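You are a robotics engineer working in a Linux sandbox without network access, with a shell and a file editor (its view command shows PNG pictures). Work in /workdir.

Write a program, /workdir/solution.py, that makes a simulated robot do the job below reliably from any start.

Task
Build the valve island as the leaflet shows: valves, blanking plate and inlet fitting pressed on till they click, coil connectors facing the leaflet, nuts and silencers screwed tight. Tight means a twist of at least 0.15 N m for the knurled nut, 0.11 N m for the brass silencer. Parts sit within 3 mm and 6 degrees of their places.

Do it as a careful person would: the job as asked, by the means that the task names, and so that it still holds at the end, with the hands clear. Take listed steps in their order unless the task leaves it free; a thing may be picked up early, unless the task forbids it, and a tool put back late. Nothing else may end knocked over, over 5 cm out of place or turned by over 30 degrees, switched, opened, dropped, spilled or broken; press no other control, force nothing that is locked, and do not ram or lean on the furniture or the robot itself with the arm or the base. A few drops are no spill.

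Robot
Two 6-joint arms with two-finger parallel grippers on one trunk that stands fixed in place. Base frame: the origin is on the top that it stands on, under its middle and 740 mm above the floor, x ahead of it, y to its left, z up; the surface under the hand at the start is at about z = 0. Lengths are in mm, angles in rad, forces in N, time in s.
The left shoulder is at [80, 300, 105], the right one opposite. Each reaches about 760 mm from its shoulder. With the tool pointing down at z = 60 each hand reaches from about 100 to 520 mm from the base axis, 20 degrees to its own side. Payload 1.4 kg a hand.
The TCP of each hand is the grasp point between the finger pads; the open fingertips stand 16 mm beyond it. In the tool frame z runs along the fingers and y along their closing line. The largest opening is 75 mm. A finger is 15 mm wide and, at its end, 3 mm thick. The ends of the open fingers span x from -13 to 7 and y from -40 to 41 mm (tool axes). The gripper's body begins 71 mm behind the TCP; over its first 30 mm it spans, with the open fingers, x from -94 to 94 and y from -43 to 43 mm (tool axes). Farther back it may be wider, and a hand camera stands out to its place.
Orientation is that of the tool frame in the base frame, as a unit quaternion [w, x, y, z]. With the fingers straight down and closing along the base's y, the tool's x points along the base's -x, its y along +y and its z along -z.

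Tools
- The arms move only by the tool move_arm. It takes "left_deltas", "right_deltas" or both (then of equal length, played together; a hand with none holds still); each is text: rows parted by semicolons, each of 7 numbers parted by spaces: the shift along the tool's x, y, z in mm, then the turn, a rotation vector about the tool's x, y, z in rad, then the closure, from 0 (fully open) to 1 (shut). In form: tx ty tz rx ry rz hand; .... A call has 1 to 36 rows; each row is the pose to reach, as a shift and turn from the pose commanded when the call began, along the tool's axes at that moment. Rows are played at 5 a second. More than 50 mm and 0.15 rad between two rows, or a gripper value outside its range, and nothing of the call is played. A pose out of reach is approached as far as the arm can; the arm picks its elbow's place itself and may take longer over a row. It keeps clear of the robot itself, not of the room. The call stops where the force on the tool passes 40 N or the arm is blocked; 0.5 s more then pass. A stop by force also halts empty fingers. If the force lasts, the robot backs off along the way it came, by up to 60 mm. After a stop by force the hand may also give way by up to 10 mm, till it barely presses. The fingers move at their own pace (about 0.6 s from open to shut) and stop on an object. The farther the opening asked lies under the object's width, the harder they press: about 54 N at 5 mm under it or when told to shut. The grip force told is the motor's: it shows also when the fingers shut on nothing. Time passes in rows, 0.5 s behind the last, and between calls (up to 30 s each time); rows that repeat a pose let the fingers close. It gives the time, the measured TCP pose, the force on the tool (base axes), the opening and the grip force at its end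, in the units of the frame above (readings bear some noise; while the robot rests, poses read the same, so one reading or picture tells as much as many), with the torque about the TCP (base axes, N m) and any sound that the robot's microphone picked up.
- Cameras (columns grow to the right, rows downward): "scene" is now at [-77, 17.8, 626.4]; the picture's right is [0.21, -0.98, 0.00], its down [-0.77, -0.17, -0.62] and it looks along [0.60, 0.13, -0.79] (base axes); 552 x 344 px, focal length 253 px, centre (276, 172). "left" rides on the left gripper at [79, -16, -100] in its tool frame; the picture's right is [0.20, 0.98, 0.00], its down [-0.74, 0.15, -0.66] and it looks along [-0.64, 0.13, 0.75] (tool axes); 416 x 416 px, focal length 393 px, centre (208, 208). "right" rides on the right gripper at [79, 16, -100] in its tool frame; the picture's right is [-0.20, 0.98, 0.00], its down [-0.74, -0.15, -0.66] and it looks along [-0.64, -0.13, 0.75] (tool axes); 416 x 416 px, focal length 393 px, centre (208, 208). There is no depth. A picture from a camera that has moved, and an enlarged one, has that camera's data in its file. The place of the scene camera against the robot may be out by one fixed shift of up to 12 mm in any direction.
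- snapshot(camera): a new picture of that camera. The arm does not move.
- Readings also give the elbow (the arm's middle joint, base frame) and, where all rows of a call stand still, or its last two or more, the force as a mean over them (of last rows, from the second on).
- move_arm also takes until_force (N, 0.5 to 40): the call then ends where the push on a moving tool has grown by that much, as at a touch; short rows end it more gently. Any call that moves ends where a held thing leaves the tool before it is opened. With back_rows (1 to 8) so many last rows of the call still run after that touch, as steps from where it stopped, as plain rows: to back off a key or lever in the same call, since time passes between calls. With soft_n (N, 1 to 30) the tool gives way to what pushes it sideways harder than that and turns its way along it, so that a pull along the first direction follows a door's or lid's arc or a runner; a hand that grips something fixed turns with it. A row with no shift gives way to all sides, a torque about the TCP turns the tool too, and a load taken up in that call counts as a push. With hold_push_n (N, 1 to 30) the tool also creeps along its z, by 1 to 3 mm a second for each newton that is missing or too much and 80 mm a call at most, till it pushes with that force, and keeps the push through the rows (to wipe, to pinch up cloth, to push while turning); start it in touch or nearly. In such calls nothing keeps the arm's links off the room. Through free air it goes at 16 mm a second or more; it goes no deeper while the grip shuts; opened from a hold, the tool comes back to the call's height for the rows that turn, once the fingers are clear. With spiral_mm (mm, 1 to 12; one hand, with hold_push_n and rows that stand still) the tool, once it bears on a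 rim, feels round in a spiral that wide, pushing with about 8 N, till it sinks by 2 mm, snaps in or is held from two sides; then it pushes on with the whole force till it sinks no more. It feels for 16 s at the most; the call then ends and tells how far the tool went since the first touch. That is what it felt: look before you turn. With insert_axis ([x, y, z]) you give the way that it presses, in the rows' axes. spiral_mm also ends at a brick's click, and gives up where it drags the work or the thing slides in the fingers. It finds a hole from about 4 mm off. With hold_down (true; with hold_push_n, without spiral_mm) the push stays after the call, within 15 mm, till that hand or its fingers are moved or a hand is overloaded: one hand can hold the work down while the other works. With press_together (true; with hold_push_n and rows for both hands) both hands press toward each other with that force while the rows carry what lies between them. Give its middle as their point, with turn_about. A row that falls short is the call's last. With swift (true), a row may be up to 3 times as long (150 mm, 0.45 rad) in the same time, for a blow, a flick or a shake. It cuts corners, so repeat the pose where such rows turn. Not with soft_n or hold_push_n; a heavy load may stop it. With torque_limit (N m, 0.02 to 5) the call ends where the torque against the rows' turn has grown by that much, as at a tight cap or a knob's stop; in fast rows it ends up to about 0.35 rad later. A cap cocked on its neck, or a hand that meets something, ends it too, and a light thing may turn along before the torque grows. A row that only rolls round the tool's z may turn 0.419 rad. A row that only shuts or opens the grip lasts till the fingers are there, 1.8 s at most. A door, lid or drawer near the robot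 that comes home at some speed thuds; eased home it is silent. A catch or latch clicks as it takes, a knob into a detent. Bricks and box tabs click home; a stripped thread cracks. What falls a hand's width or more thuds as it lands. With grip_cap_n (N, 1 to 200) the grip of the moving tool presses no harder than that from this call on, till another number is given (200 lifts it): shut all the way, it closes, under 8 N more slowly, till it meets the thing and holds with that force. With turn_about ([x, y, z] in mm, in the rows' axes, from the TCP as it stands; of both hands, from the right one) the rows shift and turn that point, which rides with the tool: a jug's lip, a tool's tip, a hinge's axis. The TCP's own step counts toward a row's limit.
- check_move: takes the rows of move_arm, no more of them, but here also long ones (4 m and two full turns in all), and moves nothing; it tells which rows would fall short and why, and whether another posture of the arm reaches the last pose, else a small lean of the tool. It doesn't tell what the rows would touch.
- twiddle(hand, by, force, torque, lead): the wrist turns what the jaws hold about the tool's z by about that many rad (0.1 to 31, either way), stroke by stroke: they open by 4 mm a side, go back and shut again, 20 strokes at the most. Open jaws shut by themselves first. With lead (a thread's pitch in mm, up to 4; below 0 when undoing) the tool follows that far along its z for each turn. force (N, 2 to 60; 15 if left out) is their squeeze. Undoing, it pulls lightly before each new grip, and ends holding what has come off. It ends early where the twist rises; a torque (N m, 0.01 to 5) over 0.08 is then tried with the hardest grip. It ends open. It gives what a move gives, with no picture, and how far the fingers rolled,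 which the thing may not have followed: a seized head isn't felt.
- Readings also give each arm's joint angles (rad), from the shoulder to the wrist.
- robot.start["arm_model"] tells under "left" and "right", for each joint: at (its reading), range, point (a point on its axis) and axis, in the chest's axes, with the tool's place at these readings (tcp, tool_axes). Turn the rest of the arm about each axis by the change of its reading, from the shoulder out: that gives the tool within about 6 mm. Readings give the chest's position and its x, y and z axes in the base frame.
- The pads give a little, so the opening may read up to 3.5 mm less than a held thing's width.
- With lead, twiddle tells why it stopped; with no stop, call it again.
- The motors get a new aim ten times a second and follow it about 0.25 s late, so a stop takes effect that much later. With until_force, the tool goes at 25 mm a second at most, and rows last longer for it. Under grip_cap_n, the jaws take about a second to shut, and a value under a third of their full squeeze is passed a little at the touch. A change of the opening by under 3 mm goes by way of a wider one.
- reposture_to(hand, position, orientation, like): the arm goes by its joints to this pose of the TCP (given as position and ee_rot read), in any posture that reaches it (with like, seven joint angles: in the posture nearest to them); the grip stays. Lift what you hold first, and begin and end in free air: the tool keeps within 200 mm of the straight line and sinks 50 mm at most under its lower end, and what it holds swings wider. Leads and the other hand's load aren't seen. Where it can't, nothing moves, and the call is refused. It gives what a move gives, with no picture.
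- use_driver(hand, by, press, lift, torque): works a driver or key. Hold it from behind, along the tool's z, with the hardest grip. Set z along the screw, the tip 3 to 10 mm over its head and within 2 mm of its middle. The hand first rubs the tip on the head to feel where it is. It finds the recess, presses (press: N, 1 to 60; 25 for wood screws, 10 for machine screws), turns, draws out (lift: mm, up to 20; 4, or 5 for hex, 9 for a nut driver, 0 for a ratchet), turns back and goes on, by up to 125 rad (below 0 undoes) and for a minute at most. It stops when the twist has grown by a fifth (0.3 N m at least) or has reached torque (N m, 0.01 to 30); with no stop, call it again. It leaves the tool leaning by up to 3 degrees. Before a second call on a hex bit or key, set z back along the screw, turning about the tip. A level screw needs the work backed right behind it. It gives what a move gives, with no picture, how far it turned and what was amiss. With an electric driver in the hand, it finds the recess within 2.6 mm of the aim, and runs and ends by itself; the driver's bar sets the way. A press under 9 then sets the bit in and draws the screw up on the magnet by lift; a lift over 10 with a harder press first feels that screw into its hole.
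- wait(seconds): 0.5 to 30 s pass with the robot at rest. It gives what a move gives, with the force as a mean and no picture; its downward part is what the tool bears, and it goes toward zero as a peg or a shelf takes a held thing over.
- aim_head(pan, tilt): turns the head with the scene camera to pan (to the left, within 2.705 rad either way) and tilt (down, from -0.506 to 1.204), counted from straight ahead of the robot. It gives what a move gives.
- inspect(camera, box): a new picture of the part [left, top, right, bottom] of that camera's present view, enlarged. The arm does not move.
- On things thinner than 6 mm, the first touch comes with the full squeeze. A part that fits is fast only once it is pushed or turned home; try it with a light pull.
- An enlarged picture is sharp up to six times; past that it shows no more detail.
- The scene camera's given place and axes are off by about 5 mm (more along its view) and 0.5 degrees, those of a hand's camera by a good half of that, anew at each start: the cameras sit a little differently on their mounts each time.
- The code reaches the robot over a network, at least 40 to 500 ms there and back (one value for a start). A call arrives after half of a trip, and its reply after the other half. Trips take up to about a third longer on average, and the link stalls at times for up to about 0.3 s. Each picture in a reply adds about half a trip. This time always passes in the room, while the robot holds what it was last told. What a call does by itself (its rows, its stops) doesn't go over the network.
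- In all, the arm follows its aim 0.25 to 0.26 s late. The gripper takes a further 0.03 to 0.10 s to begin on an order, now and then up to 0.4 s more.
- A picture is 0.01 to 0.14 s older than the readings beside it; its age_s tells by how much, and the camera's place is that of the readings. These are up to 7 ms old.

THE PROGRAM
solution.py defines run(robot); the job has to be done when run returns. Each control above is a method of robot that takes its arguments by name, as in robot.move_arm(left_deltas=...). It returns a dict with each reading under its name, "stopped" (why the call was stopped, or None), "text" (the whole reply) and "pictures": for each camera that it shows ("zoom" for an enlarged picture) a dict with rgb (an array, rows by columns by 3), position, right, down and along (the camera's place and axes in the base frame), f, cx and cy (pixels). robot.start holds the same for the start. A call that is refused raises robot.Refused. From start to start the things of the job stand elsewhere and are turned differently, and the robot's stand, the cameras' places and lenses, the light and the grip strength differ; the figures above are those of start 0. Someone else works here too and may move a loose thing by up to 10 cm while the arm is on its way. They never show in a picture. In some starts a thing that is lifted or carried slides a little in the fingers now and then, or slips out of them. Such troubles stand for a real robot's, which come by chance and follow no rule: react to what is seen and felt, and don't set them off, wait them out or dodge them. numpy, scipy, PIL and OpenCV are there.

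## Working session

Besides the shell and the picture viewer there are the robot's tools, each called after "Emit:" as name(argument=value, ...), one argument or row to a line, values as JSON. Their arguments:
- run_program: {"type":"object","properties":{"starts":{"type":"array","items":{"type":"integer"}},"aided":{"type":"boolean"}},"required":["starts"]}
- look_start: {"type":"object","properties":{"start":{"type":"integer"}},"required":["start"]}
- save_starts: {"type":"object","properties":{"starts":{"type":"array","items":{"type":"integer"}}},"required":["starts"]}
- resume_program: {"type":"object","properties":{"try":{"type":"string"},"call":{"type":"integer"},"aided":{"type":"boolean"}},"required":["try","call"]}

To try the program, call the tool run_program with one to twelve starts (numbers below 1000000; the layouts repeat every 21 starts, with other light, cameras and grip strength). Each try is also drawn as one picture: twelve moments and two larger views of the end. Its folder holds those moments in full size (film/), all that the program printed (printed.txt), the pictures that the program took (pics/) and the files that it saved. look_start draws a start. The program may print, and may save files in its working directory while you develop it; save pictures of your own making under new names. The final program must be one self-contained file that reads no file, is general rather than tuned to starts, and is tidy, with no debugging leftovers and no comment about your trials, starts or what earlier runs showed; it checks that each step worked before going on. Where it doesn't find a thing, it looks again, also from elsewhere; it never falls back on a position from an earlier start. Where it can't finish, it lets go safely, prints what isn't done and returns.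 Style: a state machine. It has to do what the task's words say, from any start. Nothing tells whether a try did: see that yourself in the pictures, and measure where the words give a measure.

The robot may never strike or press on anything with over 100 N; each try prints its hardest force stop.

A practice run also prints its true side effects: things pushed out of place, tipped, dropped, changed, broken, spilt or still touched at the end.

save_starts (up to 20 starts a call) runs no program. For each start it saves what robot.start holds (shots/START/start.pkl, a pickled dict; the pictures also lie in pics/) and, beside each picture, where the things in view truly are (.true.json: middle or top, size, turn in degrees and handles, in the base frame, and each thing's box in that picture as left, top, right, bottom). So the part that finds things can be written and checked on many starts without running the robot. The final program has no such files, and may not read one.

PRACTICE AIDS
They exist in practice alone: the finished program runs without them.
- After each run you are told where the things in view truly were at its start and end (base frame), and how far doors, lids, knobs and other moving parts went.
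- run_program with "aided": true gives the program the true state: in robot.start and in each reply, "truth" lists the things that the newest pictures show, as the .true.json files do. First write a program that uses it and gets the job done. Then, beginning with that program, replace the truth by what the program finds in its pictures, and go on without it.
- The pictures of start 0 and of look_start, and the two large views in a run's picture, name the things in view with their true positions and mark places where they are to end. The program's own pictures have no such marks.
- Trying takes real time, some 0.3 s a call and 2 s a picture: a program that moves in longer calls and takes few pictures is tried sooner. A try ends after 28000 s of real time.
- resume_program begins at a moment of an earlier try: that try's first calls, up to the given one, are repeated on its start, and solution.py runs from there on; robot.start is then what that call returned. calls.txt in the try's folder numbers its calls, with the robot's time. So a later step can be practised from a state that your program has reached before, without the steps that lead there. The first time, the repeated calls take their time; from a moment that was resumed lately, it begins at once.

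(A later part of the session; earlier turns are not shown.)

```bash
cd /workdir && cat src/k_job.py
```

```text
# ----------------------------------------------------------------------------------------------------------
# The job
# ----------------------------------------------------------------------------------------------------------

State = enum.Enum("State", "FIND_MANIFOLD READ_LEAFLET SURVEY CALIBRATE CHOOSE SEARCH PEER EXAMINE FETCH PUSH "
                           "SET_DOWN INSERT SEAT VERIFY PRESS ALIGN SCREW RECOVER FINISH")

# So many states may pass without one more part done; trouble counts as several.
PATIENCE, TROUBLE_COSTS = 160, 7


class Job:
    """Each state is the method of its name, and gives the next state. Trouble in any of them leads to RECOVER."""

    def __init__(self, robot):
        self.robot, self.head = robot, Head(robot)
        self.world = World([Arm(robot, side) for side in ("left", "right")])
        self.worker = Worker(self.world.arms[0], self.world)
        self.slot = self.part = self.move = self.pushed = None
        self.searches, self.peers_left, self.most_done, self.patience = 0, 0, 0, PATIENCE

    @property
    def arm(self):
        return self.worker.arm

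    def run(self, state=State.FIND_MANIFOLD):
        while state:
            checkpoint(self, state)
            try:
                state = getattr(self, state.name.lower())()
                self.patience -= 1
            except (Trouble, self.robot.Refused) as trouble:
                trace("TROUBLE", trouble)
                state = State.RECOVER
                self.patience -= TROUBLE_COSTS
            done = sum(slot.done for slot in self.world.slots)
            if done > self.most_done:
                self.most_done, self.patience = done, PATIENCE
            if state and self.patience <= -4 * TROUBLE_COSTS * bool(self.arm.load):
                state = State.FINISH

    # Keeping the arms out of the way

    def park(self, arm, posture=None):
        goal = arm.home if posture is None else posture
        if np.abs(arm.q - goal).max() > 5 * DEG:
            Worker(arm, self.world).travel(goal)

    def employ(self, arm):
        """Parks the other arm. True if this one is ready for work, False if it has yet to be calibrated."""
        if arm is not self.arm:
            self.park(self.arm)
            self.worker = Worker(arm, self.world)
        return arm.calibrated

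    # Getting to know the workplace

    def find_manifold(self):
        world, head = self.world, self.head
        pictures = itertools.chain([head.whole], (head.face(np.array([350, y, 0])) for y in (0, 250, -250)))
        rough = next((T for T in map(spot_manifold, pictures) if T is not None), None)
        if rough is not None:
            world.arms.sort(key=lambda arm: norm(arm.foot - rough[:3, 3]))
            world.arms[0].home = world.arms[0].swung_out
        for arm in world.arms:
            arm.anchor()
            arm.play([np.r_[arm.q[0], arm.home[1:]], arm.home])
        if rough is None:
            raise Trouble("no manifold in sight")
        self.worker = Worker(world.arms[0], world)
        head.face(rough[:3, 3])
        picture = head.picture(apply(rough, MANIFOLD.corners), 40)
        M = fit_manifold(picture, rough)
        if M is None:
            raise Trouble("the manifold can't be made out")
        head.table, head.correction = table_colour(picture, M), shift(z=-M[2, 3])
        world.M = pose(rz(yaw_of(M)), M[:3, 3] * [1, 1, 0])
        world.fixtures += [(MANIFOLD, world.M, 4), (MANIFOLD_BASE, world.M, 4)]
        rack = find_rack(head.picture(apply(world.M, rectangle(-200, 200, 70, 170, 20)), 30), world.M)
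        if rack is not None:
            world.fixtures.append((RACK, rack, 4))
        return State.READ_LEAFLET

    def read_leaflet(self):
        world = self.world
        for posture, margin in ((self.arm.swung_out, 50), (self.arm.swung_out, 120), (self.arm.drawn_in, 80)):
            self.park(self.arm, posture)
            picture = self.head.picture(apply(world.M, box(-250, 250, 220, 400, 0, 265).corners[[0, 1, 6, 7]]), margin)
            sheet = find_leaflet(picture, world.M)
            order = sheet is not None and read_order(self.head.picture(apply(sheet, [147, 65, 0]), 70), sheet)
            trace("leaflet", sheet is not None, order)
            if order:
                world.fixtures.append((EASEL, pose(rz(yaw_of(sheet)), sheet[:3, 3] * [1, 1, 0]), 8))
                world.slots = island_slots(order)
                return State.SURVEY
        raise Trouble("the leaflet can't be read")

    def scan_table(self, near, enough):
        """Goes with the head camera over what it has not seen of the table, from a point outward, till enough() holds."""
        world = self.world
        tiles = [apply(world.M, rectangle(x - 100, x + 100, y - 100, y + 100, 20))
                 for x in range(-600, 601, 200) for y in (-200, 0, 200)]
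        for tile in sorted(tiles, key=lambda t: norm(t.mean(0) - near)):
            if not enough() and (world.likely[norm(world.cells() - tile.mean(0)) < 130] > 0.5).sum() > 2:
                world.notice(self.head, self.head.picture(tile, 45), tile.mean(0), 112)

    def survey(self):
        self.scan_table(apply(self.world.M, [-2000, 0, 0]), lambda: False)
        self.world.forget_surplus()
        return State.CALIBRATE

    def calibrate(self):
        """Has the hand look at the manifold from several postures; this also shows what lies behind it."""
        world, worker, arm = self.world, self.worker, self.arm
        worker.set_opening(FULL_OPENING)
        views = [(apply(world.M, [x, 20, DECK]), roll * DEG) for x, roll in ((-130, 0), (130, 0), (0, 50), (0, -50))]
        for posture in (arm.q, arm.home, arm.drawn_in):
            if arm.mount_support < 0.72:
                self.park(arm, posture)
                arm.find_fingers()
                trace("fingers", d6(offset(arm.mount, arm.told_mount)))
        for target, roll in sorted(views[:2], key=lambda view: norm(view[0] - arm.foot)) + views[2:]:
            worker.travel(plan_view(world, arm, target, roll=roll))
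            worker.sight(20 if arm.sightings else 32)
            if arm.sightings and world.missing():
                world.notice(arm, arm.picture(), target, 110)
        arm.calibrated = len(arm.sightings) >= 3
        trace("errors", arm.errors[:6] / DEG, arm.errors[6:9], arm.errors[9:] / DEG)
        if not arm.calibrated:
            raise Trouble(f"the {arm.side} hand doesn't find the manifold")
        return State.PEER if self.searches else State.SEARCH

    def last_seen(self):
        return self.world.M[:3, 3] if self.part is None else self.part.middle

    def search(self):
        """Looks for missing parts with the head, the arm out of the way now here and now there."""
        world, main = self.world, self.world.arms[0]
        if self.searches:
            world.likely[:] = 1
        self.employ(main)
        for posture in (main.swung_out, main.drawn_in)[not self.searches:]:
            if world.missing():
                self.park(main, posture)
                self.scan_table(self.last_seen(), lambda: not world.missing())
        self.searches, self.peers_left = self.searches + 1, 20 if self.searches else 10
        return State.PEER

    def peer(self):
        """Looks for missing parts with a hand, at one of the places that the head could not see."""
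        world = self.world
        if not world.missing():
            return State.CHOOSE
        if not self.peers_left:
            if self.slot and not any(p.kind == self.slot.kind for p in world.loose):
                self.patience -= 4 * TROUBLE_COSTS
                raise Trouble(f"no {self.slot.kind} is to be found")
            return State.CHOOSE
        point = world.hiding_place(self.last_seen())
        trace("peer", world.missing(), point, apply(inv(world.M), point))
        if not self.employ(self.arm_for(point)):
            return State.CALIBRATE
        self.peers_left -= 1
        world.looked_at(point)
        viewer, picture = self.view_of(point)
        world.notice(viewer, picture, point, 110)
        show("peer", picture, [(p.shape, p.T) for p in world.loose])
        lost = world.astray & set(world.missing())
        if lost and viewer is self.arm and world.cluttered(point):
            self.worker.look_round(point, lost)
        return State.PEER

    # Deciding

    def choose(self):
        """Picks the next part of the leaflet's present step, nearest first, and the way to handle it."""
        world = self.world
        world.heed_clicks(self.arm)
        world.forget_surplus()
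        waiting = [s for s in world.slots if not s.done]
        if not waiting:
            return State.FINISH
        self.slot, self.pushed = min(waiting, key=lambda s: (s.step, not s.filled)), None
        if self.slot.filled:
            return State.VERIFY
        pairs = [(p, s) for p in world.loose for s in waiting if p.kind == s.kind and not s.filled]
        pairs.sort(key=lambda pair: norm(pair[0].middle - world.arms[0].foot))
        due = [(p, s) for p, s in pairs if s.step == self.slot.step]
        if not due:
            return State.SEARCH
        in_the_way = [(p, s) for p, s in pairs if any(0 < norm(p.middle - other.middle) < 120 for other, _ in due)]
        choices = itertools.chain((self.bring_out(p, s) for p, s in pairs if not p.spaced),
                                  (self.take_on(p, s, aside=False) for p, s in due),
                                  (self.push_on(p) for p in dict(due)),
                                  (self.take_on(p, s, aside=True) for p, s in dict(in_the_way).items()))
        state = next(filter(None, choices), None)
        if state is None:
            due[0][0].checked = False
            raise Trouble(f"the {due[0][0].kind} can't be got at")
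        return state

    def bring_out(self, part, slot):
        """The state that begins to bring a part into the open while it can still be got at; None if there is no need."""
        world = self.world
        coming = [(s.shape, world.M @ s.seat, 4) for s in world.slots
                  if not s.filled and s.step <= slot.step and s is not slot]
        move = plan_move(world, part, slot, True, coming)
        state = None
        if move is None or move.play < 2.8:
            trace("hemmed in", part.kind, part.middle)
            state = self.take_on(part, slot, slot.step > self.slot.step, 2.8 if move else 0) or self.push_on(part)
        part.spaced = state is None
        return state

    def take_on(self, part, slot, aside, play=0):
        """The state that begins to move this part, or None if it can't be gripped with so much play."""
        self.part = part
        if not part.checked:
            return State.EXAMINE
        self.move = plan_move(self.world, part, slot, aside)
        if self.move is None or self.move.play < play:
            return None
        self.slot = slot
        return State.FETCH if self.employ(self.move.arm) else State.CALIBRATE

    def push_on(self, part):
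        """The state that begins to push or rake this part to where it can be gripped, or None."""
        world = self.world
        arms = sorted(world.arms, key=lambda a: abs(norm(part.middle - a.foot) - 380))
        for arm in arms:
            if plan_push(arm, part, world.in_the_way_of(arm, part)):
                self.pushed = part
                return State.PUSH if self.employ(arm) else State.CALIBRATE
        arm = arms[0]
        raking = norm(part.middle - arm.foot) > 600 and plan_rake(world, arm, part)
        if not raking:
            return None
        (self.part, self.move), self.pushed = raking, part
        if not self.part.checked:
            return State.EXAMINE
        return State.FETCH if self.employ(arm) else State.CALIBRATE

    def arm_for(self, point):
        """The arm that is best placed to look at a point."""
        return min(self.world.arms, key=lambda a: abs(norm(point - a.foot) - 330) - 150 * (a is self.arm))

    def view_of(self, point, part=None):
        """The hand, or where that can't see the point the head, and its picture of the point."""
        try:
            self.worker.face(point, part=part)
            return self.arm, self.arm.picture()
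        except Trouble:
            self.park(self.arm, self.arm.drawn_in if abs(bearing(self.arm, point)) > 1 else None)
            return self.head, self.head.picture(point, 130)

    def examine(self):
        """Looks at the part from close by, which tells how it lies and whether it is still there."""
        world, part = self.world, self.part
        if not self.employ(self.arm_for(part.middle)):
            return State.CALIBRATE
        viewer, picture = self.view_of(part.middle, part)
        found = [p for p in world.notice(viewer, picture, part.middle, 120, part) if p.kind == part.kind]
        show("examine", picture, [(p.shape, p.T) for p in world.loose])
        trace("examine", part.kind, [(p.quality, d6(offset(p.T, part.T))) for p in found])
        for p in found:
            if norm(p.middle - part.middle) < 45:
                p.checked, p.spaced = True, part.spaced
        if not any(map(part.overlaps, found)):
            world.not_found.append(part)
        unclear = part.kind in world.missing() or any(p.checked and p.quality < PLAIN for p in found)
        if unclear and part.kind in world.astray and viewer is self.arm and world.cluttered(part.middle):
            found += self.worker.look_round(part.middle, [part.kind])
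        return State.SEARCH if part.kind in world.missing() and not found else State.CHOOSE

    # Handling a loose part

    def push(self):
        """Pushes or rakes a part over the table, with the closed fingers or with the long part that they hold."""
        world, worker, arm, part = self.world, self.worker, self.arm, self.pushed
        obstacles = world.obstacles(part, arm) + ([(arm.load.shape, self.move.target, 3)] if arm.load else [])

        def plan():
            held = (self.move.width, [(arm.load.shape, arm.load.T)]) if arm.load else ()
            found = plan_push(arm, part, obstacles, *held) or plan_push(arm, part, obstacles, *held, margin=0.0)
            if found is None:
                raise Trouble(f"the {part.kind} can't be pushed")
            return found

        part.checked = False
        if not arm.load:
            worker.set_opening(0)
        push = plan()
        top = apply(part.T, part.shape.corners)[:, 2].max()
        worker.approach(push.tool, top + 12 - apply(push.tool, push.contact)[2])
        worker.locate(part, 16)
        push = plan()
        trace("push", part.kind, math.acos(-push.tool[2, 2]) / DEG, arm.postures(push.tool)[0] / DEG, push.step, push.riding)
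        for over in (16, 4) if push.riding else (16, 0):
            hover = arm.above(push.tool, [over])[0]
            worker.move(arm.line(arm.tool, arm.true_pose(hover), 4))
            arm.settle(arm.true_pose(hover), push.contact, 1.5, 2.5, 3 * DEG)
        if push.riding:
            arm.dip(8, push.contact)
        force, start = 3 * push.riding, arm.tool
        trace("touch", apply(start, push.contact) - apply(push.tool, push.contact))
        worker.move([arm.pushing(q, force, push.contact) for q in [arm.q, *arm.line(start, shift(*push.step) @ start, 5)]])
        trace("pushed along", apply(arm.tool, push.contact) - apply(push.tool, push.contact))
        part.T = shift(*push.step) @ part.T
        worker.rise(top + 15)
        return State.SET_DOWN if arm.load else State.CHOOSE

    def fetch(self):
        world, worker, arm, part, move = self.world, self.worker, self.arm, self.part, self.move

        def hand():
            return (spun_like(part.T, move.source) if part.kind in ROUND else part.T) @ move.grip

        opening, play = best_opening(arm, hand(), move.width, world.obstacles(part, arm))
        trace("fetch", arm.side, part.kind, "tilt", math.asin(hand()[2, 0]) / DEG, "width", move.width, opening, play, move.final)
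        for tool in (hand(), move.target @ move.grip):
            if not worker.may_take(tool):
                world.barred_poses[arm.side].append(tool)
                return State.CHOOSE
        world.failed_poses.append(hand())
        part.checked = False
        worker.set_opening(opening)
        over = max(hand()[2, 3], apply(part.T, part.shape.corners)[:, 2].max()) + 22 - hand()[2, 3]
        worker.approach(hand(), over)
        worker.locate(part, 14)
        for stage in np.arange(min(over, 24), 0, -12 if play > 5 else -6):
            high = arm.true_pose(arm.above(hand(), [stage])[0])
            worker.move(arm.line(arm.tool, high, 6))
            arm.settle(high, TIP, max(0.6, play / 4), 3.0, 2 * DEG)
            if stage == 12:
                worker.locate(part, 4)
        worker.move(arm.line(arm.tool, shift(z=1) @ hand(), 4))
        arm.settle(hand(), PAD, 1.0, 1.2, 1.2 * DEG)
        trace("at grip", d6(offset(arm.tool, hand())))
        held = inv(arm.tool) @ part.T
        arm.grip([0])
        if abs(arm.width + 0.6 - move.width) > 3.5:
            raise Trouble(f"the fingers did not close on the {part.kind}")
        world.failed_poses.pop()
        world.loose.remove(part)
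        planned = inv(hand()) @ part.T
        arm.load = Part(part.kind, nudge(planned, offset(held, planned) * [1, 0, 1, 0, 1, 0]), part.score, part.quality)
        worker.rise(45 if part.stray else 25)
        worker.measure_load()
        return State.PUSH if self.pushed else State.INSERT if move.final else State.SET_DOWN

    def hand_at_target(self):
        """The tool's pose that brings the load, as it now sits in the fingers, to the move's target."""
        held = self.arm.load.T
        return self.move.target @ inv(spun_like(held, inv(self.move.grip)) if self.part.kind in ROUND else held)

    def set_down(self):
        """Puts the load on the table; if it has turned in the fingers, the hand makes up for that as far as it can."""
        world, worker, arm, part = self.world, self.worker, self.arm, self.part
        planned, level = self.move.target @ self.move.grip, lowest([(part.shape, self.move.target)])

        def hand():
            for share in (1, 0.6, 0.3, 0):
                tool = nudge(planned, share * offset(self.hand_at_target(), planned))
                tool = shift(z=level - lowest([(part.shape, tool @ arm.load.T)])) @ tool
                q, room = arm.postures(shift(z=3) @ tool)
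                if room > DEG and off_the_table(tool) and clearance(arm, q, world.obstacles(arm), arm.width + 4, 1) > 0:
                    break
            return tool

        worker.approach(hand(), 14)
        with contextlib.suppress(Trouble):
            worker.measure_load()
        worker.move(arm.line(arm.tool, shift(z=2) @ hand(), 4))
        for _ in range(3):
            before = arm.tool[2, 3]
            arm.dip(5, PAD)
            if before - arm.tool[2, 3] < 2.5:
                break
        T = arm.tool @ arm.load.T
        trace("set down", d6(offset(arm.tool, hand())))
        part.T, part.spaced = shift(z=-lowest([(part.shape, T)])) @ T, True
        worker.let_go(world.obstacles(arm))
        world.loose.append(part)
        return State.EXAMINE

    # Building

    def insert(self):
        """Carries the part over its place and gets it onto its pins or stem, or into its hole."""
        worker, arm, slot = self.worker, self.arm, self.slot
        if clearance(arm, arm.solve(self.hand_at_target()), self.world.obstacles(arm), arm.width + 3, 1) < 0:
            raise Trouble(f"the {slot} has turned in the fingers")
        worker.approach(self.hand_at_target(), slot.meets_at - slot.rests_at + 12)
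        worker.sight(12)
        ahead = unit((arm.tool @ arm.mount)[:3, 2] * [1, 1, 0])
        for along, across in ((0, 0), (-1, 0), (1, 0), (0, 1), (0, -1), (-2, 0), (2, 0)):
            if worker.enter(slot, slot.catch * (along * ahead + across * np.cross(UP, ahead))):
                return State.SEAT
            arm.dip(worker.height_over(slot) - slot.meets_at - 5, arm.load.T[:3, 3])
        raise Trouble(f"the {slot} does not go in")

    def seat(self):
        """Takes the part down to its place and pushes it home, or gives it its first turn."""
        world, worker, arm, slot = self.world, self.worker, self.arm, self.slot
        foot = arm.load.T[:3, 3]
        if slot.thread:
            arm.push(2, foot)
            centre, obstacles = (arm.tool @ arm.load.T)[:3, 3], world.obstacles(arm)
            tools = [about(rz(-a * DEG), centre) @ arm.tool for a in np.arange(0, 181, 7.5)]
            postures, room = arm.postures(np.array(tools))
            clear = [r > DEG and clearance(arm, q, obstacles, arm.width + 8, 3) >= 2 for q, r in zip(postures, room)]
            tools = tools[:1 + np.cumprod(clear[1:]).sum()]
            worker.stroke(tools, 1.5)
            trace("first stroke", len(tools) * 7.5, worker.height_over(slot))
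        elif not slot.fast and not slot.snapped:
            worker.move(arm.line(arm.tool, worker.hand_for(shift(z=-1) @ worker.local @ slot.seat), 3))
            trace("down", d6(offset(arm.tool @ arm.load.T, worker.local @ slot.seat)), arm.clicks)
            worker.bear_down(slot, foot)
            slot.fast |= not slot.clicks
            trace("pushed", d6(offset(arm.tool @ arm.load.T, worker.local @ slot.seat)), arm.clicks)
        worker.let_go(world.obstacles(arm))
        world.heed_clicks(arm, slot)
        slot.filled = True
        if slot.kind == "nut":
            slot.under.done = False
        return State.CHOOSE

    def verify(self):
        """Looks at a part on the island: is it there, and does it have to be pressed, screwed or turned straight?"""
        world, slot = self.world, self.slot
        miss = self.worker.miss_of(slot)
        felt = slot.fast if slot.thread else slot.snapped or any(s.under is slot and s.filled for s in world.slots)
        if miss is None and not felt:
            slot.filled = slot.fast = False
            self.part = Part(slot.kind, world.M @ slot.seat, 0, 1)
            world.loose.append(self.part)
            raise Trouble(f"the {slot} is not in its place")
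        miss = np.zeros(6) if miss is None else miss
        slot.standing = miss[2]
        if slot.fast and slot.mendings < 2 and (slot.standing > 2.5 or slot.kind == "coil" and abs(miss[5]) > 3 * DEG):
            slot.fast, slot.mendings = False, slot.mendings + 1
        if not slot.fast:
            return State.SCREW if slot.thread else State.PRESS if slot.clicks else State.ALIGN
        slot.done = True
        return State.CHOOSE

    def press(self):
        """Presses on top of a part that may not have clicked. One that sits in its place and stays silent is home."""
        world, worker, arm, slot = self.world, self.worker, self.arm, self.slot
        tool, contact, opening = plan_press(world, arm, slot, worker.local @ slot.seat)
        standing, had_snapped, slot.snapped = np.clip(slot.standing, 0, slot.meets_at), slot.snapped, False
        worker.set_opening(opening)
        worker.approach(tool, standing + 8)
        arm.settle(shift(z=standing + 3) @ tool, contact, 0.8, 1.5, 1.5 * DEG)
        arm.dip(5, contact)
        worker.bear_down(slot, contact)
        trace("pressed", apply(arm.tool, contact) - apply(tool, contact), slot.fast)
        worker.rise(55 if slot.kind in VALVE_COLOURS else 20)
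        world.heed_clicks(arm, slot)
        if not slot.snapped and standing < 2.5:
            world.suspect(slot.or_else)
            slot.fast, slot.snapped, slot.or_else = had_snapped, True, []
        return State.VERIFY

    def align(self):
        """Closes the fingers square on a coil that has turned or stuck on its stem, and takes it down."""
        worker, arm, slot = self.worker, self.arm, self.slot
        tool, contact, opening = plan_press(self.world, arm, slot, worker.local @ slot.seat)
        worker.set_opening(opening)
        worker.approach(tool, 48)
        for over in (36, 24, 12, np.clip(slot.standing, 0, 8)):
            hover = arm.true_pose(arm.above(tool, [over])[0])
            worker.move(arm.line(arm.tool, hover, 4))
            arm.settle(hover, contact, 1.0, 2.5, 1 * DEG)
        arm.grip([0, 0], 15)
        arm.push(3, contact)
        arm.grip([arm.width + 3.5, arm.width + 3.5, opening])
        worker.rise(50)
        slot.fast = True
        return State.CHOOSE

    def screw(self):
        """Turns the part stroke by stroke till it gets stiff, and holds in a fresh grip against the twist asked for."""
        world, worker, arm, slot = self.world, self.worker, self.arm, self.slot
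        thread, opening = slot.thread, HOLDS[slot.kind][0][2] + 13
        standing = float(np.clip(slot.standing, 0, thread.length))
        centre = apply(worker.local @ slot.seat, (thread.grip_height + standing) * UP)
        stack = [s for s in world.slots if s.seat[0, 3] == slot.seat[0, 3]]
        tools = plan_strokes(arm, centre, standing, opening, world.obstacles(arm, *stack))
        advance = thread.pitch * (len(tools) - 1) * 7.5 / 360
        trace("strokes", len(tools) * 7.5 - 7.5, math.acos(-tools[0][2, 2]) / DEG)
        worker.set_opening(opening)
        worker.approach(tools[0], 26)
        worker.move(arm.above(tools[0], (20, 15, 10, 5, 1)))
        sunk, stiff = 0.0, []
        for _ in range(int((thread.length + 5) / advance) + 4):
            arm.settle(shift(z=-sunk) @ tools[0], PAD, 2.5, 2.0, 4 * DEG)
            sink = 0.0 if stiff else min(advance, standing - sunk)
            twist = worker.stroke(shift(z=-sunk) @ tools[:6 if stiff else None], sink,
                                  8 if standing - sunk - sink < 1 else 30)
            trace("stroke", twist, arm.width, d6(offset(arm.tool @ shift(*PAD), shift(z=-sunk - sink) @ tools[-1] @ shift(*PAD))))
            if abs(arm.width + 13 - opening) > 4:
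                raise Trouble(f"the fingers did not close on the {slot}")
            sunk, stiff = sunk + sink, stiff + [twist] if twist > STIFF else []
            slot.fast = len(stiff) > 1 and max(stiff) >= thread.tight + (FREE_TWIST if len(stiff) < 3 else 0)
            if slot.fast:
                arm.grip([opening])
                worker.rise(32)
                return State.CHOOSE
            worker.swing_back(shift(z=-sunk) @ tools, opening)
        raise Trouble(f"the {slot} does not get tight")

    # Trouble, and the end

    def recover(self):
        """Takes the hand up and away from whatever went wrong. A load gets one more try, and is then put back."""
        world, worker, arm, move = self.world, self.worker, self.arm, self.move
        arm.anchor()
        if not world.slots:
            return State.FIND_MANIFOLD if world.M is None else State.READ_LEAFLET
        if arm.load and arm.width > EMPTY:
            move.troubles += 1
            if move.troubles == 2:
                world.failed_poses.append(move.target @ move.grip)
                move.target, move.final = move.source, False
            worker.rise(20)
            return State.INSERT if move.final else State.SET_DOWN
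        if self.part:
            world.astray.add(self.part.kind)
        if arm.load:
            T, arm.load = arm.tool @ arm.load.T, None
            self.part.T = shift(z=world.ground(T[:3, 3]) - lowest([(self.part.shape, T)])) @ T
            world.loose.append(self.part)
        if arm.opening == 0 and arm.width > 2:
            arm.grip([arm.width + 10])
        if height(arm, arm.q) < 110:
            worker.rise(min(120 - height(arm, arm.q), 60))
        if not arm.calibrated:
            return State.CALIBRATE
        return State.EXAMINE if self.part in world.loose and not self.part.checked else State.CHOOSE

    def finish(self):
        try:
            if self.arm.load:
                self.worker.let_go(self.world.obstacles(self.arm))
            self.park(self.arm)
        except (Trouble, self.robot.Refused) as trouble:
            print("The arm could not be parked:", trouble)
        undone = [str(s) for s in self.world.slots if not s.done] if self.world.slots else ["all of it"]
        print("Not done: " + ", ".join(undone) if undone else "The valve island is built.")


def run(robot):
    Job(robot).run()
```

```bash
cd /workdir && cat src/g_parts.py src/h_world.py
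```

```text
# ----------------------------------------------------------------------------------------------------------
# Finding the loose parts
# ----------------------------------------------------------------------------------------------------------

# Each material's tones against the table's: in full light, in shade, and their spread. Chrome mirrors any.
MATERIALS = {
    "table": ((0.12, 0, 0), (-0.6, 0.02, 0), (0.12, 0.05, 0.03)),
    "white": ((0.45, -0.33, -0.03), (0.9, -0.35, -0.03), (0.18, 0.06, 0.03)),
    "steel": ((0.1, -0.37, -0.035), (-0.25, -0.1, -0.01), (0.28, 0.06, 0.03)),
    "grey": ((-0.3, -0.35, -0.05), (-0.8, -0.15, -0.03), (0.15, 0.06, 0.03)),
    "black": ((-0.8, -0.3, -0.04), (-1.5, 0.05, 0), (0.22, 0.13, 0.045)),
    "blue": ((-0.25, -1.25, -0.07), (-1.05, -0.7, -0.11), (0.25, 0.15, 0.06)),
    "azure": ((0.2, -1.15, 0), (-0.7, -1.0, -0.09), (0.2, 0.15, 0.06)),
    "green": ((-0.4, -0.58, 0.48), (-1.15, -0.2, 0.33), (0.25, 0.13, 0.1)),
    "red": ((-0.45, 0.7, -0.47), (-1.2, 0.9, -0.4), (0.25, 0.18, 0.07)),
    "orange": ((-0.1, 0.6, -0.24), (-0.9, 0.65, -0.17), (0.2, 0.15, 0.05)),
    "yellow": ((-0.15, 0.75, 0.32), (-0.85, 1.1, 0.38), (0.25, 0.2, 0.08)),
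    "bronze": ((0.15, 0.28, 0.08), (-0.8, 0.4, 0.09), (0.2, 0.07, 0.03)),
    "brass": ((-0.2, 0.5, 0.15), (-0.9, 0.9, 0.24), (0.3, 0.18, 0.06)),
}
COLOURLESS = ("white", "steel", "grey", "black")

# From these qualities on, a find may be a part, is one, and plainly lies flat on the table; and a stray one counts.
DOUBTFUL, CERTAIN, PLAIN, STRAY_FOUND = 0.1, 0.22, 0.42, 0.5


def table_colour(picture, M):
    """The table's colour to this camera, taken from beside the manifold."""
    pixels = plane_pixels(picture, M, np.arange(-220, 221, 6), np.r_[-130:-70:4, 65:100:4]).reshape(-1, 2)
    colours = sample(picture.rgb, pixels[None, picture.shows(pixels)])[0] + 1.0
    colours = colours[colours[:, 0] > 0.6 * np.percentile(colours[:, 0], 80)]
    return np.median(colours, 0).astype(np.float32)


def fill(canvas, pixels, value):
    cv2.fillConvexPoly(canvas, cv2.convexHull((pixels.clip(-2e4, 2e4) * 16).astype(np.int32)), value, shift=4)


def window(image, corner, shape):
    return cv2.warpAffine(image, np.c_[np.eye(2), -corner], tuple(shape[::-1]), flags=cv2.INTER_NEAREST)


def disc(radius):
    return cv2.getStructuringElement(cv2.MORPH_ELLIPSE, (2 * int(radius) + 1,) * 2)


class Evidence:
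    """For each material, a map of how much each pixel speaks for it (up to 1) or against it (down to -1)."""

    def __init__(self, picture, table, centre, known):
        self.full, self.known = picture, known
        self.picture = picture = picture.reduced(min(1.0, 0.8 / picture.scale(centre)))
        self.scale = picture.scale(centre)
        ratio = picture.rgb / table
        tones = np.log(ratio + 0.05) @ TONES
        bare = (np.abs(tones[..., 1:]) < [0.12, 0.06]).all(-1, keepdims=True) * ratio[..., 1:2] ** 2 + np.float32(1e-5)
        around = (2 * int(45 * self.scale) + 1,) * 2
        ratio = ratio * cv2.blur(bare, around)[..., None] / cv2.blur((ratio - 1) * (bare - 1e-5) + bare, around)
        tones = np.log((ratio + 0.12) / 1.12) @ TONES
        likely = {}
        for name, (light, shade, spread) in MATERIALS.items():
            x, way = ((tones - light) / spread).astype(np.float32), np.float32(np.subtract(shade, light) / spread)
            x -= np.clip(x @ way / (way @ way), 0, 1)[..., None] * way
            likely[name] = (1 + np.sum(x * x, -1) / 5) ** -3
        likely["steel"] = np.maximum(likely["steel"], 0.8 * likely["white"])
        best = np.max(list(likely.values()), 0) + 0.02
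        table = likely.pop("table") / best
        self.for_, self.table = {name: p / best for name, p in likely.items()}, table
        self.for_["chrome"] = np.maximum(self.for_["steel"], 0.3 * (1 - table))
        self.covered, self.maps = np.zeros(table.shape, bool), {}
        self.discount_known()

    def discount_known(self):
        """Strikes out the known things, and what is too wide for a part."""
        for shape, T, margin in self.known:
            self.explain(shape, T, margin)
        wide = cv2.morphologyEx(np.uint8((self.table < 0.5) & ~self.covered), cv2.MORPH_OPEN, disc(32 * self.scale))
        self.strike(cv2.dilate(wide, disc(3 * self.scale)) > 0, COLOURLESS)

    def strike(self, mask, names):
        self.covered |= mask
        self.maps = {}
        for name in names:
            self.for_[name][mask] = 0

    def explain(self, shape, T, margin):
        """Takes away what a known thing accounts for."""
        for colour in {s.colour for s in shape.solids}:
            mask = np.zeros(self.table.shape, np.uint8)
            for solid in shape.solids:
                corners = apply(T, solid.corners)
                if solid.colour == colour and ((corners - self.picture.eye) @ self.picture.camera[:3, 2]).max() > 30:
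                    fill(mask, self.picture.project(corners), 1)
            if mask.any():
                names = self.for_ if colour == "any" else (*COLOURLESS, colour or "black")
                self.strike(cv2.dilate(mask, disc(margin * self.scale + 0.5)) > 0, names)

    def __getitem__(self, name):
        if name not in self.maps:
            strange = (1 - np.maximum(self.for_[name], self.table)) * ~self.covered
            self.maps[name] = self.for_[name] - (name != "chrome") * (self.table + 0.3 * strange)
        return self.maps[name]

    def paint(self, shape, T):
        """The shape's materials, a small canvas with their numbers from 1 on, and its corner in the picture."""
        eye, k = apply(inv(T), self.picture.eye), shape.stack_axis
        patches = [(s.corners, s.colour) for s in sorted(shape.solids, key=lambda s: -abs(eye[k] - s.centre[k]))]
        patches = [(self.picture.project(apply(T, ring)), name) for ring, name in patches + shape.seen_marks(eye)]
        pixels, names = np.vstack([p for p, _ in patches]), sorted({name for _, name in patches})
        corner = np.floor(pixels.min(0))
        canvas = np.zeros((pixels.max(0) - corner + 2).clip(1, 400).astype(int)[::-1], np.uint8)
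        for patch, name in patches:
            fill(canvas, patch - corner - 0.4 * unit(patch - patch.mean(0)), names.index(name) + 1)
        return names, canvas, corner

    def match(self, shape, T, span=0.0):
        """Slides a shape over the table by up to span mm. Gives its best score in mm2, its area and its pose there."""
        (names, canvas, corner), n = self.paint(shape, T), int(span * self.scale)
        scores = sum(cv2.matchTemplate(window(self[name], corner - n, np.add(canvas.shape, 2 * n)),
                                       np.float32(canvas == i + 1), cv2.TM_CCORR) for i, name in enumerate(names))
        middle = apply(T, shape.centre)
        moved = self.picture.on_level(self.picture.project(middle) + cv2.minMaxLoc(scores)[3] - n, middle[2]) - middle
        return scores.max() / self.scale ** 2, np.count_nonzero(canvas) / self.scale ** 2, shift(*moved) @ T

    def stands_out(self, shape, T):
        """From 0 to 1, how far the shape is ringed by bare table."""
        (_, canvas, corner), n = self.paint(shape, T), int(5 * self.scale) + 2
        inside = np.pad(np.uint8(canvas > 0), n)
        ring = cv2.dilate(inside, disc(n)) > cv2.dilate(inside, disc(n / 2))
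        return float(window(self.table, corner - n, ring.shape)[ring].mean()) if ring.any() else 0.0

    def denies(self, shape, T):
        """Whether the picture shows bare table where the shape should be."""
        _, canvas, corner = self.paint(shape, T)
        return canvas.any() and window(self.table, corner, canvas.shape)[canvas > 0].mean() > 0.75

    def patches(self, kind):
        """How much of this part's colour there is round each pixel."""
        return cv2.GaussianBlur(self[MAIN_COLOUR[kind]].clip(0), (0, 0), 0.25 * SHAPES[kind].radius * self.scale)

    def seeds(self, kind):
        """The places over the table where there is a patch of this part's colour."""
        shape, blurred = SHAPES[kind], self.patches(kind)
        peaks = (blurred > 0.3) & (blurred >= cv2.dilate(blurred, disc(0.7 * shape.radius * self.scale)))
        return self.picture.on_level(np.argwhere(peaks)[:, ::-1], min(0.7 * shape.high[2], 22))


class Novelty(Evidence):
    """Evidence for a part that may lie in front of known things: where these show, they count like the table."""

    def discount_known(self):
        picture, names, patches = self.picture, ["table", "any", *self.for_], []
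        for shape, T, _ in self.known:
            rings = [(s.corners, s.colour or "any") for s in shape.solids] + shape.seen_marks(apply(inv(T), picture.eye))
            patches += [(apply(T, ring), name) for ring, name in rings]
        canvas = np.zeros(self.table.shape, np.uint8)
        for ring, name in sorted(patches, key=lambda p: (round(p[0][:, 2].max(), 1), -norm(p[0].mean(0) - picture.eye))):
            if ((ring - picture.eye) @ picture.camera[:3, 2]).max() > 30:
                fill(canvas, picture.project(ring), names.index(name))
        expected = {name: cv2.dilate(np.uint8(canvas == i), disc(2 * self.scale + 0.5)) for i, name in enumerate(names)}
        self.strike(expected["any"] > 0, self.for_)
        self.table = np.max([self.table * ~self.covered] + [p * expected[name] for name, p in self.for_.items()], 0)
        self.for_ = {name: np.maximum(p, 0.3 * (1 - self.table) * ~self.covered) if name in COLOURLESS else p
                     for name, p in self.for_.items()}


class Part:
    """A loose part as it was last seen: the area in mm2 that spoke for it, and how well it fitted, from 0 to 1."""

    def __init__(self, kind, T, score, quality):
        self.kind, self.shape, self.T, self.score, self.quality = kind, SHAPES[kind], T, score, quality
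        self.checked = self.spaced = self.stray = False

    @property
    def middle(self):
        return apply(self.T, self.shape.centre)

    @property
    def merit(self):
        return self.score * self.quality

    def overlaps(self, other):
        return norm(self.middle - other.middle) < 14 or gap([(self.shape, self.T)], [(other.shape, other.T)], 0) < -3


def guess_poses(evidence, kind, seed):
    """The few ways to lie near the seed that suit the picture's colours best."""
    shape, guesses = SHAPES[kind], []
    for rest in rest_poses(kind):
        yaws = [0] if kind in ROUND and abs(rest[2, 2]) > 0.9 else np.arange(12) * 30 * DEG
        guesses += [evidence.match(shape, pose(rz(yaw), seed * [1, 1, 0]) @ rest, 8 + 0.5 * shape.radius) for yaw in yaws]
    guesses.sort(key=lambda g: -g[0])
    poses = []
    for score, area, T in [g for g in guesses if upright(g[2])][:3] + [g for g in guesses if not upright(g[2])][:8]:
        if score > 0.12 * area and score > (0.5 if upright(T) else 0.75) * guesses[0][0]:
            for step in (0,) if kind in ROUND and abs(T[2, 2]) > 0.9 else (10, 4):
                turned = [about(rz(a * DEG), apply(T, shape.centre)) @ T for a in {-step, 0, step}]
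                T = max((evidence.match(shape, U, 5) for U in turned), key=lambda g: g[0])[2]
            if all(norm(offset(T, other)[3:]) > 15 * DEG for other in poses):
                poses.append(T)
    return poses


def upright(T):
    return T[2, 2] > 0.95


def rate(evidence, kind, fit, odds):
    score, area, _ = evidence.match(SHAPES[kind], fit.T)
    score *= fit.support * odds * (1 if upright(fit.T) else 0.75)
    ring = min(1.0, evidence.stands_out(SHAPES[kind], fit.T) / 0.6)
    return Part(kind, fit.T, score, score / max(area, 1) * ring ** (1.5 if MAIN_COLOUR[kind] in COLOURLESS else 0.5))


def find_parts(evidence, kinds, centre, radius, expected):
    """The parts of these kinds that lie on the table and reach to within a radius of the centre.

    A part is more likely to lie as it is expected to than in any other way.
    """
    guesses, found = [(p.kind, evidence.match(p.shape, p.T, 14)[2], 1.2) for p in expected], []
    for kind in kinds:
        for seed in evidence.seeds(kind):
            if norm((seed - centre)[:2]) < radius + SHAPES[kind].radius:
                guesses += [(kind, T, 1) for T in guess_poses(evidence, kind, seed)]
    candidates = [(kind, fit_edges(SHAPES[kind], T, [evidence.full], [3, 3, 0.5, 0.004, 0.004, 0.08], evidence.known,
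                                   reach=3, rounds=4), odds) for kind, T, odds in guesses]
    while True:
        parts = [rate(evidence, *candidate) for candidate in candidates]
        parts = [p for p in parts if p.quality > DOUBTFUL and not any(p.overlaps(other) for other in found)]
        if not parts:
            return found
        found.append(max(parts, key=lambda p: p.score))
        evidence.explain(found[-1].shape, found[-1].T, 2)


def match_views(views, shape, T, span):
    """Slides a shape in each of several pictures. Gives the mean score, and the pose where the lines of sight meet."""
    middle, scores, A, b = apply(T, shape.centre), [], 0.03 * np.eye(3), np.zeros(3)
    for view in views:
        score, _, U = view.match(shape, T, span)
        ray = unit(middle - view.picture.eye)
        across = (np.eye(3) - np.outer(ray, ray)) * (score > 0)
        scores, A, b = scores + [score], A + across, b + across @ (U - T)[:3, 3]
    return np.mean(scores), shift(*np.linalg.solve(A, b)) @ T


def guess_stray(views, shape, seed):
    """The few poses near the seed, of all the ways that a shape can be turned, that suit the pictures' colours best."""
    ups = unit(np.array([up for up in itertools.product((-1, 1e-6, 1), repeat=3) if norm(up) > 0.5]))
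    turns = [rz(yaw * DEG) @ align(up, UP) for up in ups for yaw in range(0, 360, 30)]
    guesses = sorted((match_views(views, shape, pose(R, seed - R @ shape.centre), 8 + 0.3 * shape.radius) for R in turns),
                     key=lambda guess: -guess[0])[:16]
    for _, T in guesses:
        for step, axis in itertools.product((14, 8, 4), np.eye(3)):
            turned = [about(rot(axis * a * DEG), apply(T, shape.centre)) @ T for a in (0, -step, step)]
            T = max((match_views(views, shape, U, 4) for U in turned), key=lambda guess: guess[0])[1]
        yield T


def find_stray(views, kind, centre, fixed):
    """A part that lies in any way on or against other things near the centre, from pictures of several sides; or None."""
    shape, covers, pictures = SHAPES[kind], [(other, T, -0.3) for other, T, _ in fixed], [view.full for view in views]
    points = centre * [1, 1, 0] + np.mgrid[-120:121:5, -120:121:5, 8:140:5].reshape(3, -1, 27).transpose(1, 2, 0)
    pixels = [view.picture.project(points) for view in views]
    colour = np.sort([sample(view.patches(kind), p) * view.picture.shows(p) for view, p in zip(views, pixels)], 0)
    worth, points, found = (colour[-2] + colour.mean(0)).ravel() / 2, points.reshape(-1, 3), []
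    for other, T, _ in fixed:
        hopeful = np.flatnonzero(worth > 0.15)
        worth[hopeful[other.distance(apply(inv(T), points[hopeful])) < 0]] = 0
    for _ in range(3):
        seed = points[worth.argmax()]
        for T in guess_stray(views, shape, seed) if worth.max() > 0.15 else ():
            T = fit_edges(shape, T, pictures, [5, 5, 5, 0.15, 0.15, 0.15], covers, reach=4, rounds=7).T
            fits = [fit_edges(shape, T, [picture], [1, 1, 1, 0.01, 0.01, 0.01], covers, 2, rounds=3) for picture in pictures]
            support = sum(f.support * f.count for f in fits) / (sum(f.count for f in fits) + 15)
            score, area = np.mean([view.match(shape, f.T)[:2] for view, f in zip(views, fits)], 0)
            room = min(gap([(shape, T)], fixed, 12), lowest([(shape, T)]))
            quality = (support - 0.03 * max(abs(room) - 3, 0)) * np.clip(2 * score / area, 0, 1) ** 0.3
            found.append(Part(kind, T, score, quality))
        worth[norm(points - seed) < shape.radius + 8] = 0
    return max(found, key=lambda part: part.quality, default=None)


# ----------------------------------------------------------------------------------------------------------
# What is known of the workplace
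# ----------------------------------------------------------------------------------------------------------

# How high over its place a part first meets the pins, the hole or the stem, and from how far aside these catch it.
MEETS_AT = {"silencer": 9.0, "fitting": 13.0, "coil": 38.0, "nut": 10.0}
CATCHES_FROM = {"coil": 1.8, "nut": 2.4}

# Tightening the nut drags a coil clockwise, so it is put on turned a little the other way.
COIL_LEAD = 1 * DEG

# The forces, in N, with which a part is pushed home, one after the other; a valve may be a tight fit.
PUSHES = {"coil": (3,), "fitting": (3, 5, 7, 10, 14), "plate": (4, 7, 10, 15, 20),
          **dict.fromkeys(VALVE_COLOURS, (5, 9, 14, 19, 24, 29))}

# Of those that are screwed: the thread's length and pitch, how high up the fingertips take them, and N m for tight.
Thread = collections.namedtuple("Thread", "length pitch grip_height tight")
THREADS = {"silencer": Thread(5.0, 1.67, 20.0, 0.11), "nut": Thread(8.0, 1.25, 4.5, 0.15)}

CELL, BENCH_FRONT, BENCH_END = 10.0, -350.0, 680.0
CELLS_X, CELLS_Y = np.arange(-700, 701, CELL), np.arange(-400, 401, CELL)


class Slot:
    """A place on the island, in the manifold's frame, and the leaflet's step in which it is filled."""

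    def __init__(self, step, kind, x, y, z, under=None):
        self.step, self.kind, self.shape, self.under = step, kind, SHAPES[kind], under
        self.seat = pose(rz(COIL_LEAD * (kind == "coil")), (x, y, z))
        self.meets_at, self.catch, self.thread = MEETS_AT.get(kind, 7.2), CATCHES_FROM.get(kind, 1.2), THREADS.get(kind)
        self.rests_at = self.thread.length if self.thread else 0.0
        self.clicks, self.pushes = not self.thread and kind != "coil", PUSHES.get(kind, ())
        self.filled = self.fast = self.done = self.snapped = False
        self.standing, self.or_else, self.mendings = self.rests_at, [], 0

    def __str__(self):
        name = self.kind + " valve" * (self.kind in VALVE_COLOURS)
        return f"{name} on the {self.under}" if self.under else name


def island_slots(order):
    slots = [Slot(2, "silencer", x, 0, DECK - 9) for x in EXHAUSTS] + [Slot(3, "fitting", INLET, 0, DECK - 14)]
    for x, kind in zip(STATIONS, order):
        slots.append(Slot(3 if kind == "plate" else 4, kind, x, 0, DECK))
        if kind != "plate":
            slots.append(Slot(5, "coil", x, STEM_Y - COIL_HOLE_Y, DECK + 28, slots[-1]))
            slots.append(Slot(6, "nut", x, STEM_Y, DECK + 56, slots[-1]))
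    return sorted(slots, key=lambda s: s.step)


class World:
    """Things are (shape, pose, how far in mm the pose may be off). Parts of the kinds `astray` may lie anywhere."""

    def __init__(self, arms):
        self.arms, self.M = arms, None
        self.fixtures, self.slots, self.loose = [], [], []
        self.not_found, self.failed_poses, self.barred_poses = [], [], {arm.side: [] for arm in arms}
        self.astray = set()

        # For each cell of the table: whether it was ever seen bare, and how likely a missing part is there.
        self.bare = np.zeros((len(CELLS_Y), len(CELLS_X)), bool)
        self.likely = np.ones(self.bare.shape, np.float32)

    def fixed_things(self, but=()):
        things = self.fixtures + [(s.shape, self.M @ s.seat, 4) for s in self.slots if s.filled and s not in but]
        for arm in self.arms:
            if arm not in but:
                things += [(shape, T, 10) for shape, T in [(FOOT, shift(*arm.foot)), *arm.body(arm.q, arm.width)]]
        return things + [(POLE, self.arms[0].stand, 12)]

    def obstacles(self, *but):
        """All things but these arms, parts and slots."""
        return self.fixed_things(but) + [(p.shape, p.T, 3) for p in self.loose if p not in but] + [(BACK_BOARD, self.M, 8)]

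    def in_the_way_of(self, arm, *but):
        """The obstacles that an arm will have once the other one is parked."""
        other = next(a for a in self.arms if a is not arm)
        parked = [(FOOT, shift(*other.foot)), *other.body(other.home, other.width)]
        return self.obstacles(*but, *self.arms) + [(shape, T, 10) for shape, T in parked]

    def island(self):
        """The manifold with the parts on it that can sit in one way only, and the other parts on it."""
        exact = [s for s in self.slots if s.done and s.clicks and s.kind not in ROUND]
        solids = [solid.moved(s.seat) for s in exact for solid in s.shape.solids]
        marks = [(apply(s.seat, ring), colour) for s in exact for ring, colour in s.shape.marks]
        others = [(s.shape, self.M @ s.seat, 1.5) for s in self.slots if s.filled and s not in exact]
        return Shape(MANIFOLD.solids + solids, MANIFOLD.marks + marks), others

    def heed_clicks(self, arm, in_hand=None):
        """Takes in which catches have taken hold or let go, going by where the hand was."""
        while arm.clicks:
            point, sound = arm.clicks.pop(0)
            slots = [s for s in self.slots if s.clicks and (s.filled or s is in_hand)]
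            slots.sort(key=lambda s: abs(apply(inv(self.M @ s.seat), point)[0]))
            if sound == "pop":
                self.suspect(slots)
            elif slots:
                slots[0].fast, slots[0].snapped, slots[0].or_else = True, True, []

    @staticmethod
    def suspect(slots):
        """One of these has let go. The first is pressed anew, and only if that stays silent the next."""
        slots = [s for s in slots if s.fast]
        if slots:
            slots[0].fast, slots[0].done, slots[0].or_else = False, False, slots[1:]

    def left_over(self, kind):
        return COUNTS[kind] - sum(s.filled and s.kind == kind for s in self.slots)

    def missing(self):
        """The kinds of which fewer loose parts are known than there must be."""
        return [k for k in SHAPES if sum(p.kind == k and p.quality > CERTAIN for p in self.loose) < self.left_over(k)]

    def notice(self, viewer, picture, centre, span, in_doubt=None):
        """Takes in what a picture shows of the table within a square round the centre, and gives the parts there.

        in_doubt: a part that is to be forgotten unless it is found anew.
        """
        def in_view(part):
            inside = np.abs((part.middle - centre) @ self.M[:3, :2]).max() < span
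            return inside and picture.shows(picture.project(apply(part.T, part.shape.rim))).mean() > 0.7

        known = self.fixed_things([viewer]) + [(OUTLETS, self.M, 2)] + (viewer.covers(2) if viewer in self.arms else [])
        evidence = Evidence(picture, viewer.table, centre, known)
        pixels = plane_pixels(evidence.picture, self.M, CELLS_X, CELLS_Y)
        shown, covered = evidence.picture.shows(pixels), sample(np.float32(evidence.covered), pixels) > 0.3
        like_table = sample(evidence.table, pixels) > 0.7
        self.bare |= shown & like_table & ~covered
        self.likely[shown] *= np.where(like_table, 0.3 * covered, 3 - 2 * covered)[shown]
        self.loose = [p for p in self.loose if not (in_view(p) and evidence.denies(p.shape, p.T))]
        kinds, expected = filter(self.left_over, SHAPES), filter(in_view, self.loose)
        found = list(filter(in_view, find_parts(evidence, kinds, centre, 1.4 * span, expected)))
        self.loose = [p for p in self.loose if p is not in_doubt]
        for part in found:
            rivals = [p for p in self.loose if p.overlaps(part)]
            if all(part.merit > p.merit * (0.5 if p.kind == part.kind else 1) for p in rivals):
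                self.loose = [p for p in self.loose if p not in rivals] + [part]
                for same in (p for p in rivals if p.kind == part.kind and apart(p.T, part.T) < 8):
                    part.checked, part.spaced = same.checked, same.spaced
        return [p for p in found if p in self.loose]

    def forget_surplus(self):
        """Keeps as many of each kind as there must be; what a close look did not find before counts less."""
        ranked = sorted(self.loose, key=lambda p: -p.quality / (1 + sum(map(p.overlaps, self.not_found))))
        self.loose = [p for kind in SHAPES for p in [p for p in ranked if p.kind == kind][:self.left_over(kind)]]

    def notice_stray(self, viewer, pictures, centre, kind):
        """Takes in a part that pictures from several sides show on or against other things; True if they do."""
        fixed = self.fixtures + [(OUTLETS, self.M, 2)] + [(FOOT, shift(*arm.foot), 2) for arm in self.arms]
        fixed += [(s.shape, self.M @ s.seat, 2) for s in self.slots if s.filled]
        fixed += [(p.shape, p.T, 2) for p in self.loose if p.quality > (PLAIN if p.kind == kind else CERTAIN)]
        part = find_stray([Novelty(p, viewer.table, centre, fixed + p.covers) for p in pictures], kind, centre, fixed)
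        trace("stray", kind, part and (part.quality, part.middle, math.acos(part.T[2, 2]) / DEG))
        show("stray", pictures, [(part.shape, part.T)] if part else [], (kind, centre, fixed, viewer.table))
        if part is None or part.quality < STRAY_FOUND:
            return False
        self.loose = [p for p in self.loose if p.kind != kind or p.quality > PLAIN or norm(p.middle - centre) > 150]
        for slot in self.slots:
            x, y, z = (inv(self.M @ slot.seat) @ part.T)[:3, 3]
            if slot.kind == kind and slot.thread and upright(part.T) and math.hypot(x, y) < 4 and z < slot.meets_at:
                slot.filled = True
                return True
        part.checked = part.spaced = part.stray = True
        self.loose.append(part)
        return True

    def cells(self):
        return apply(self.M, np.dstack(np.meshgrid(CELLS_X, CELLS_Y, 0)))

    def cleared_under(self, grid, things):
        for shape, T, *_ in things:
            fill(grid, (apply(inv(self.M) @ T, shape.corners)[:, :2] - [CELLS_X[0], CELLS_Y[0]]) / CELL, 0)
        return grid

    def hiding_place(self, near):
        """Where a missing part most likely lies, rather near a point than far from it."""
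        aloft, points = bool(self.astray & set(self.missing())), self.cells()
        taken = [(p.shape, p.T) for p in self.loose] + [t for t in self.fixtures if t[0] is EASEL or not aloft]
        likely = self.cleared_under(cv2.erode(self.likely.clip(0, 3), np.ones((2, 2))), taken)
        likely *= np.min([norm(points - arm.foot) for arm in self.arms], 0) < 790
        likely *= (CELLS_Y[:, None] > BENCH_FRONT) & (np.abs(CELLS_X) < BENCH_END) & (norm(points) > 60)
        worth = cv2.GaussianBlur(likely, (0, 0), 4) ** 0.5 / (1 + (norm(points - near) / 300) ** 2)
        place = points.reshape(-1, 3)[worth.argmax()]
        return place + self.ground(place) * UP

    def ground(self, place):
        """About how high a thing comes to lie that falls there."""
        return DECK * (MANIFOLD.distance(apply(inv(self.M), [place * [1, 1, 0]]))[0] < 30)

    def looked_at(self, place):
        around = norm((self.cells() - place)[..., :2]) < 85
        self.likely[around] = 0.01 * self.likely[around].clip(0, 1)

    def cluttered(self, place):
        """Whether there is anything near a place that a part could lie on or lean against."""
        things = self.fixtures + [(p.shape, p.T) for p in self.loose] + [(FOOT, shift(*arm.foot)) for arm in self.arms]
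        return any(shape.distance(apply(inv(T), [place]))[0] < 90 for shape, T, *_ in things)

    def free_spots(self, part):
        """A few places on the bare table where this part could be set down, within easy reach of one arm or both."""
        free = self.cleared_under(cv2.morphologyEx(np.uint8(self.bare), cv2.MORPH_CLOSE, disc(2)),
                                  self.obstacles(part, *self.arms) + [(FOOT, shift(*arm.foot)) for arm in self.arms])
        room = CELL * cv2.distanceTransform(np.pad(free, 1), cv2.DIST_L2, 5)[1:-1, 1:-1].ravel()
        points = self.cells().reshape(-1, 3)
        near, far = (norm(points - arm.foot) for arm in self.arms)
        worth = 3 * np.minimum(room, part.shape.radius + 45) - 0.1 * norm(points - part.middle)
        worth[(room < part.shape.radius + 12) | (norm(points - POLE.centre * [1, 1, 0]) < 230)] = -np.inf
        spots = []
        for strain in (np.abs(near - 300), np.maximum(near, far), np.abs(near - 420), np.abs(near - 340)):
            best = np.argmax(worth - 0.6 * strain)
            if np.isfinite(worth[best]):
                spots.append(points[best])
                worth[norm(points - points[best]) < 60] = -np.inf
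        return spots
```

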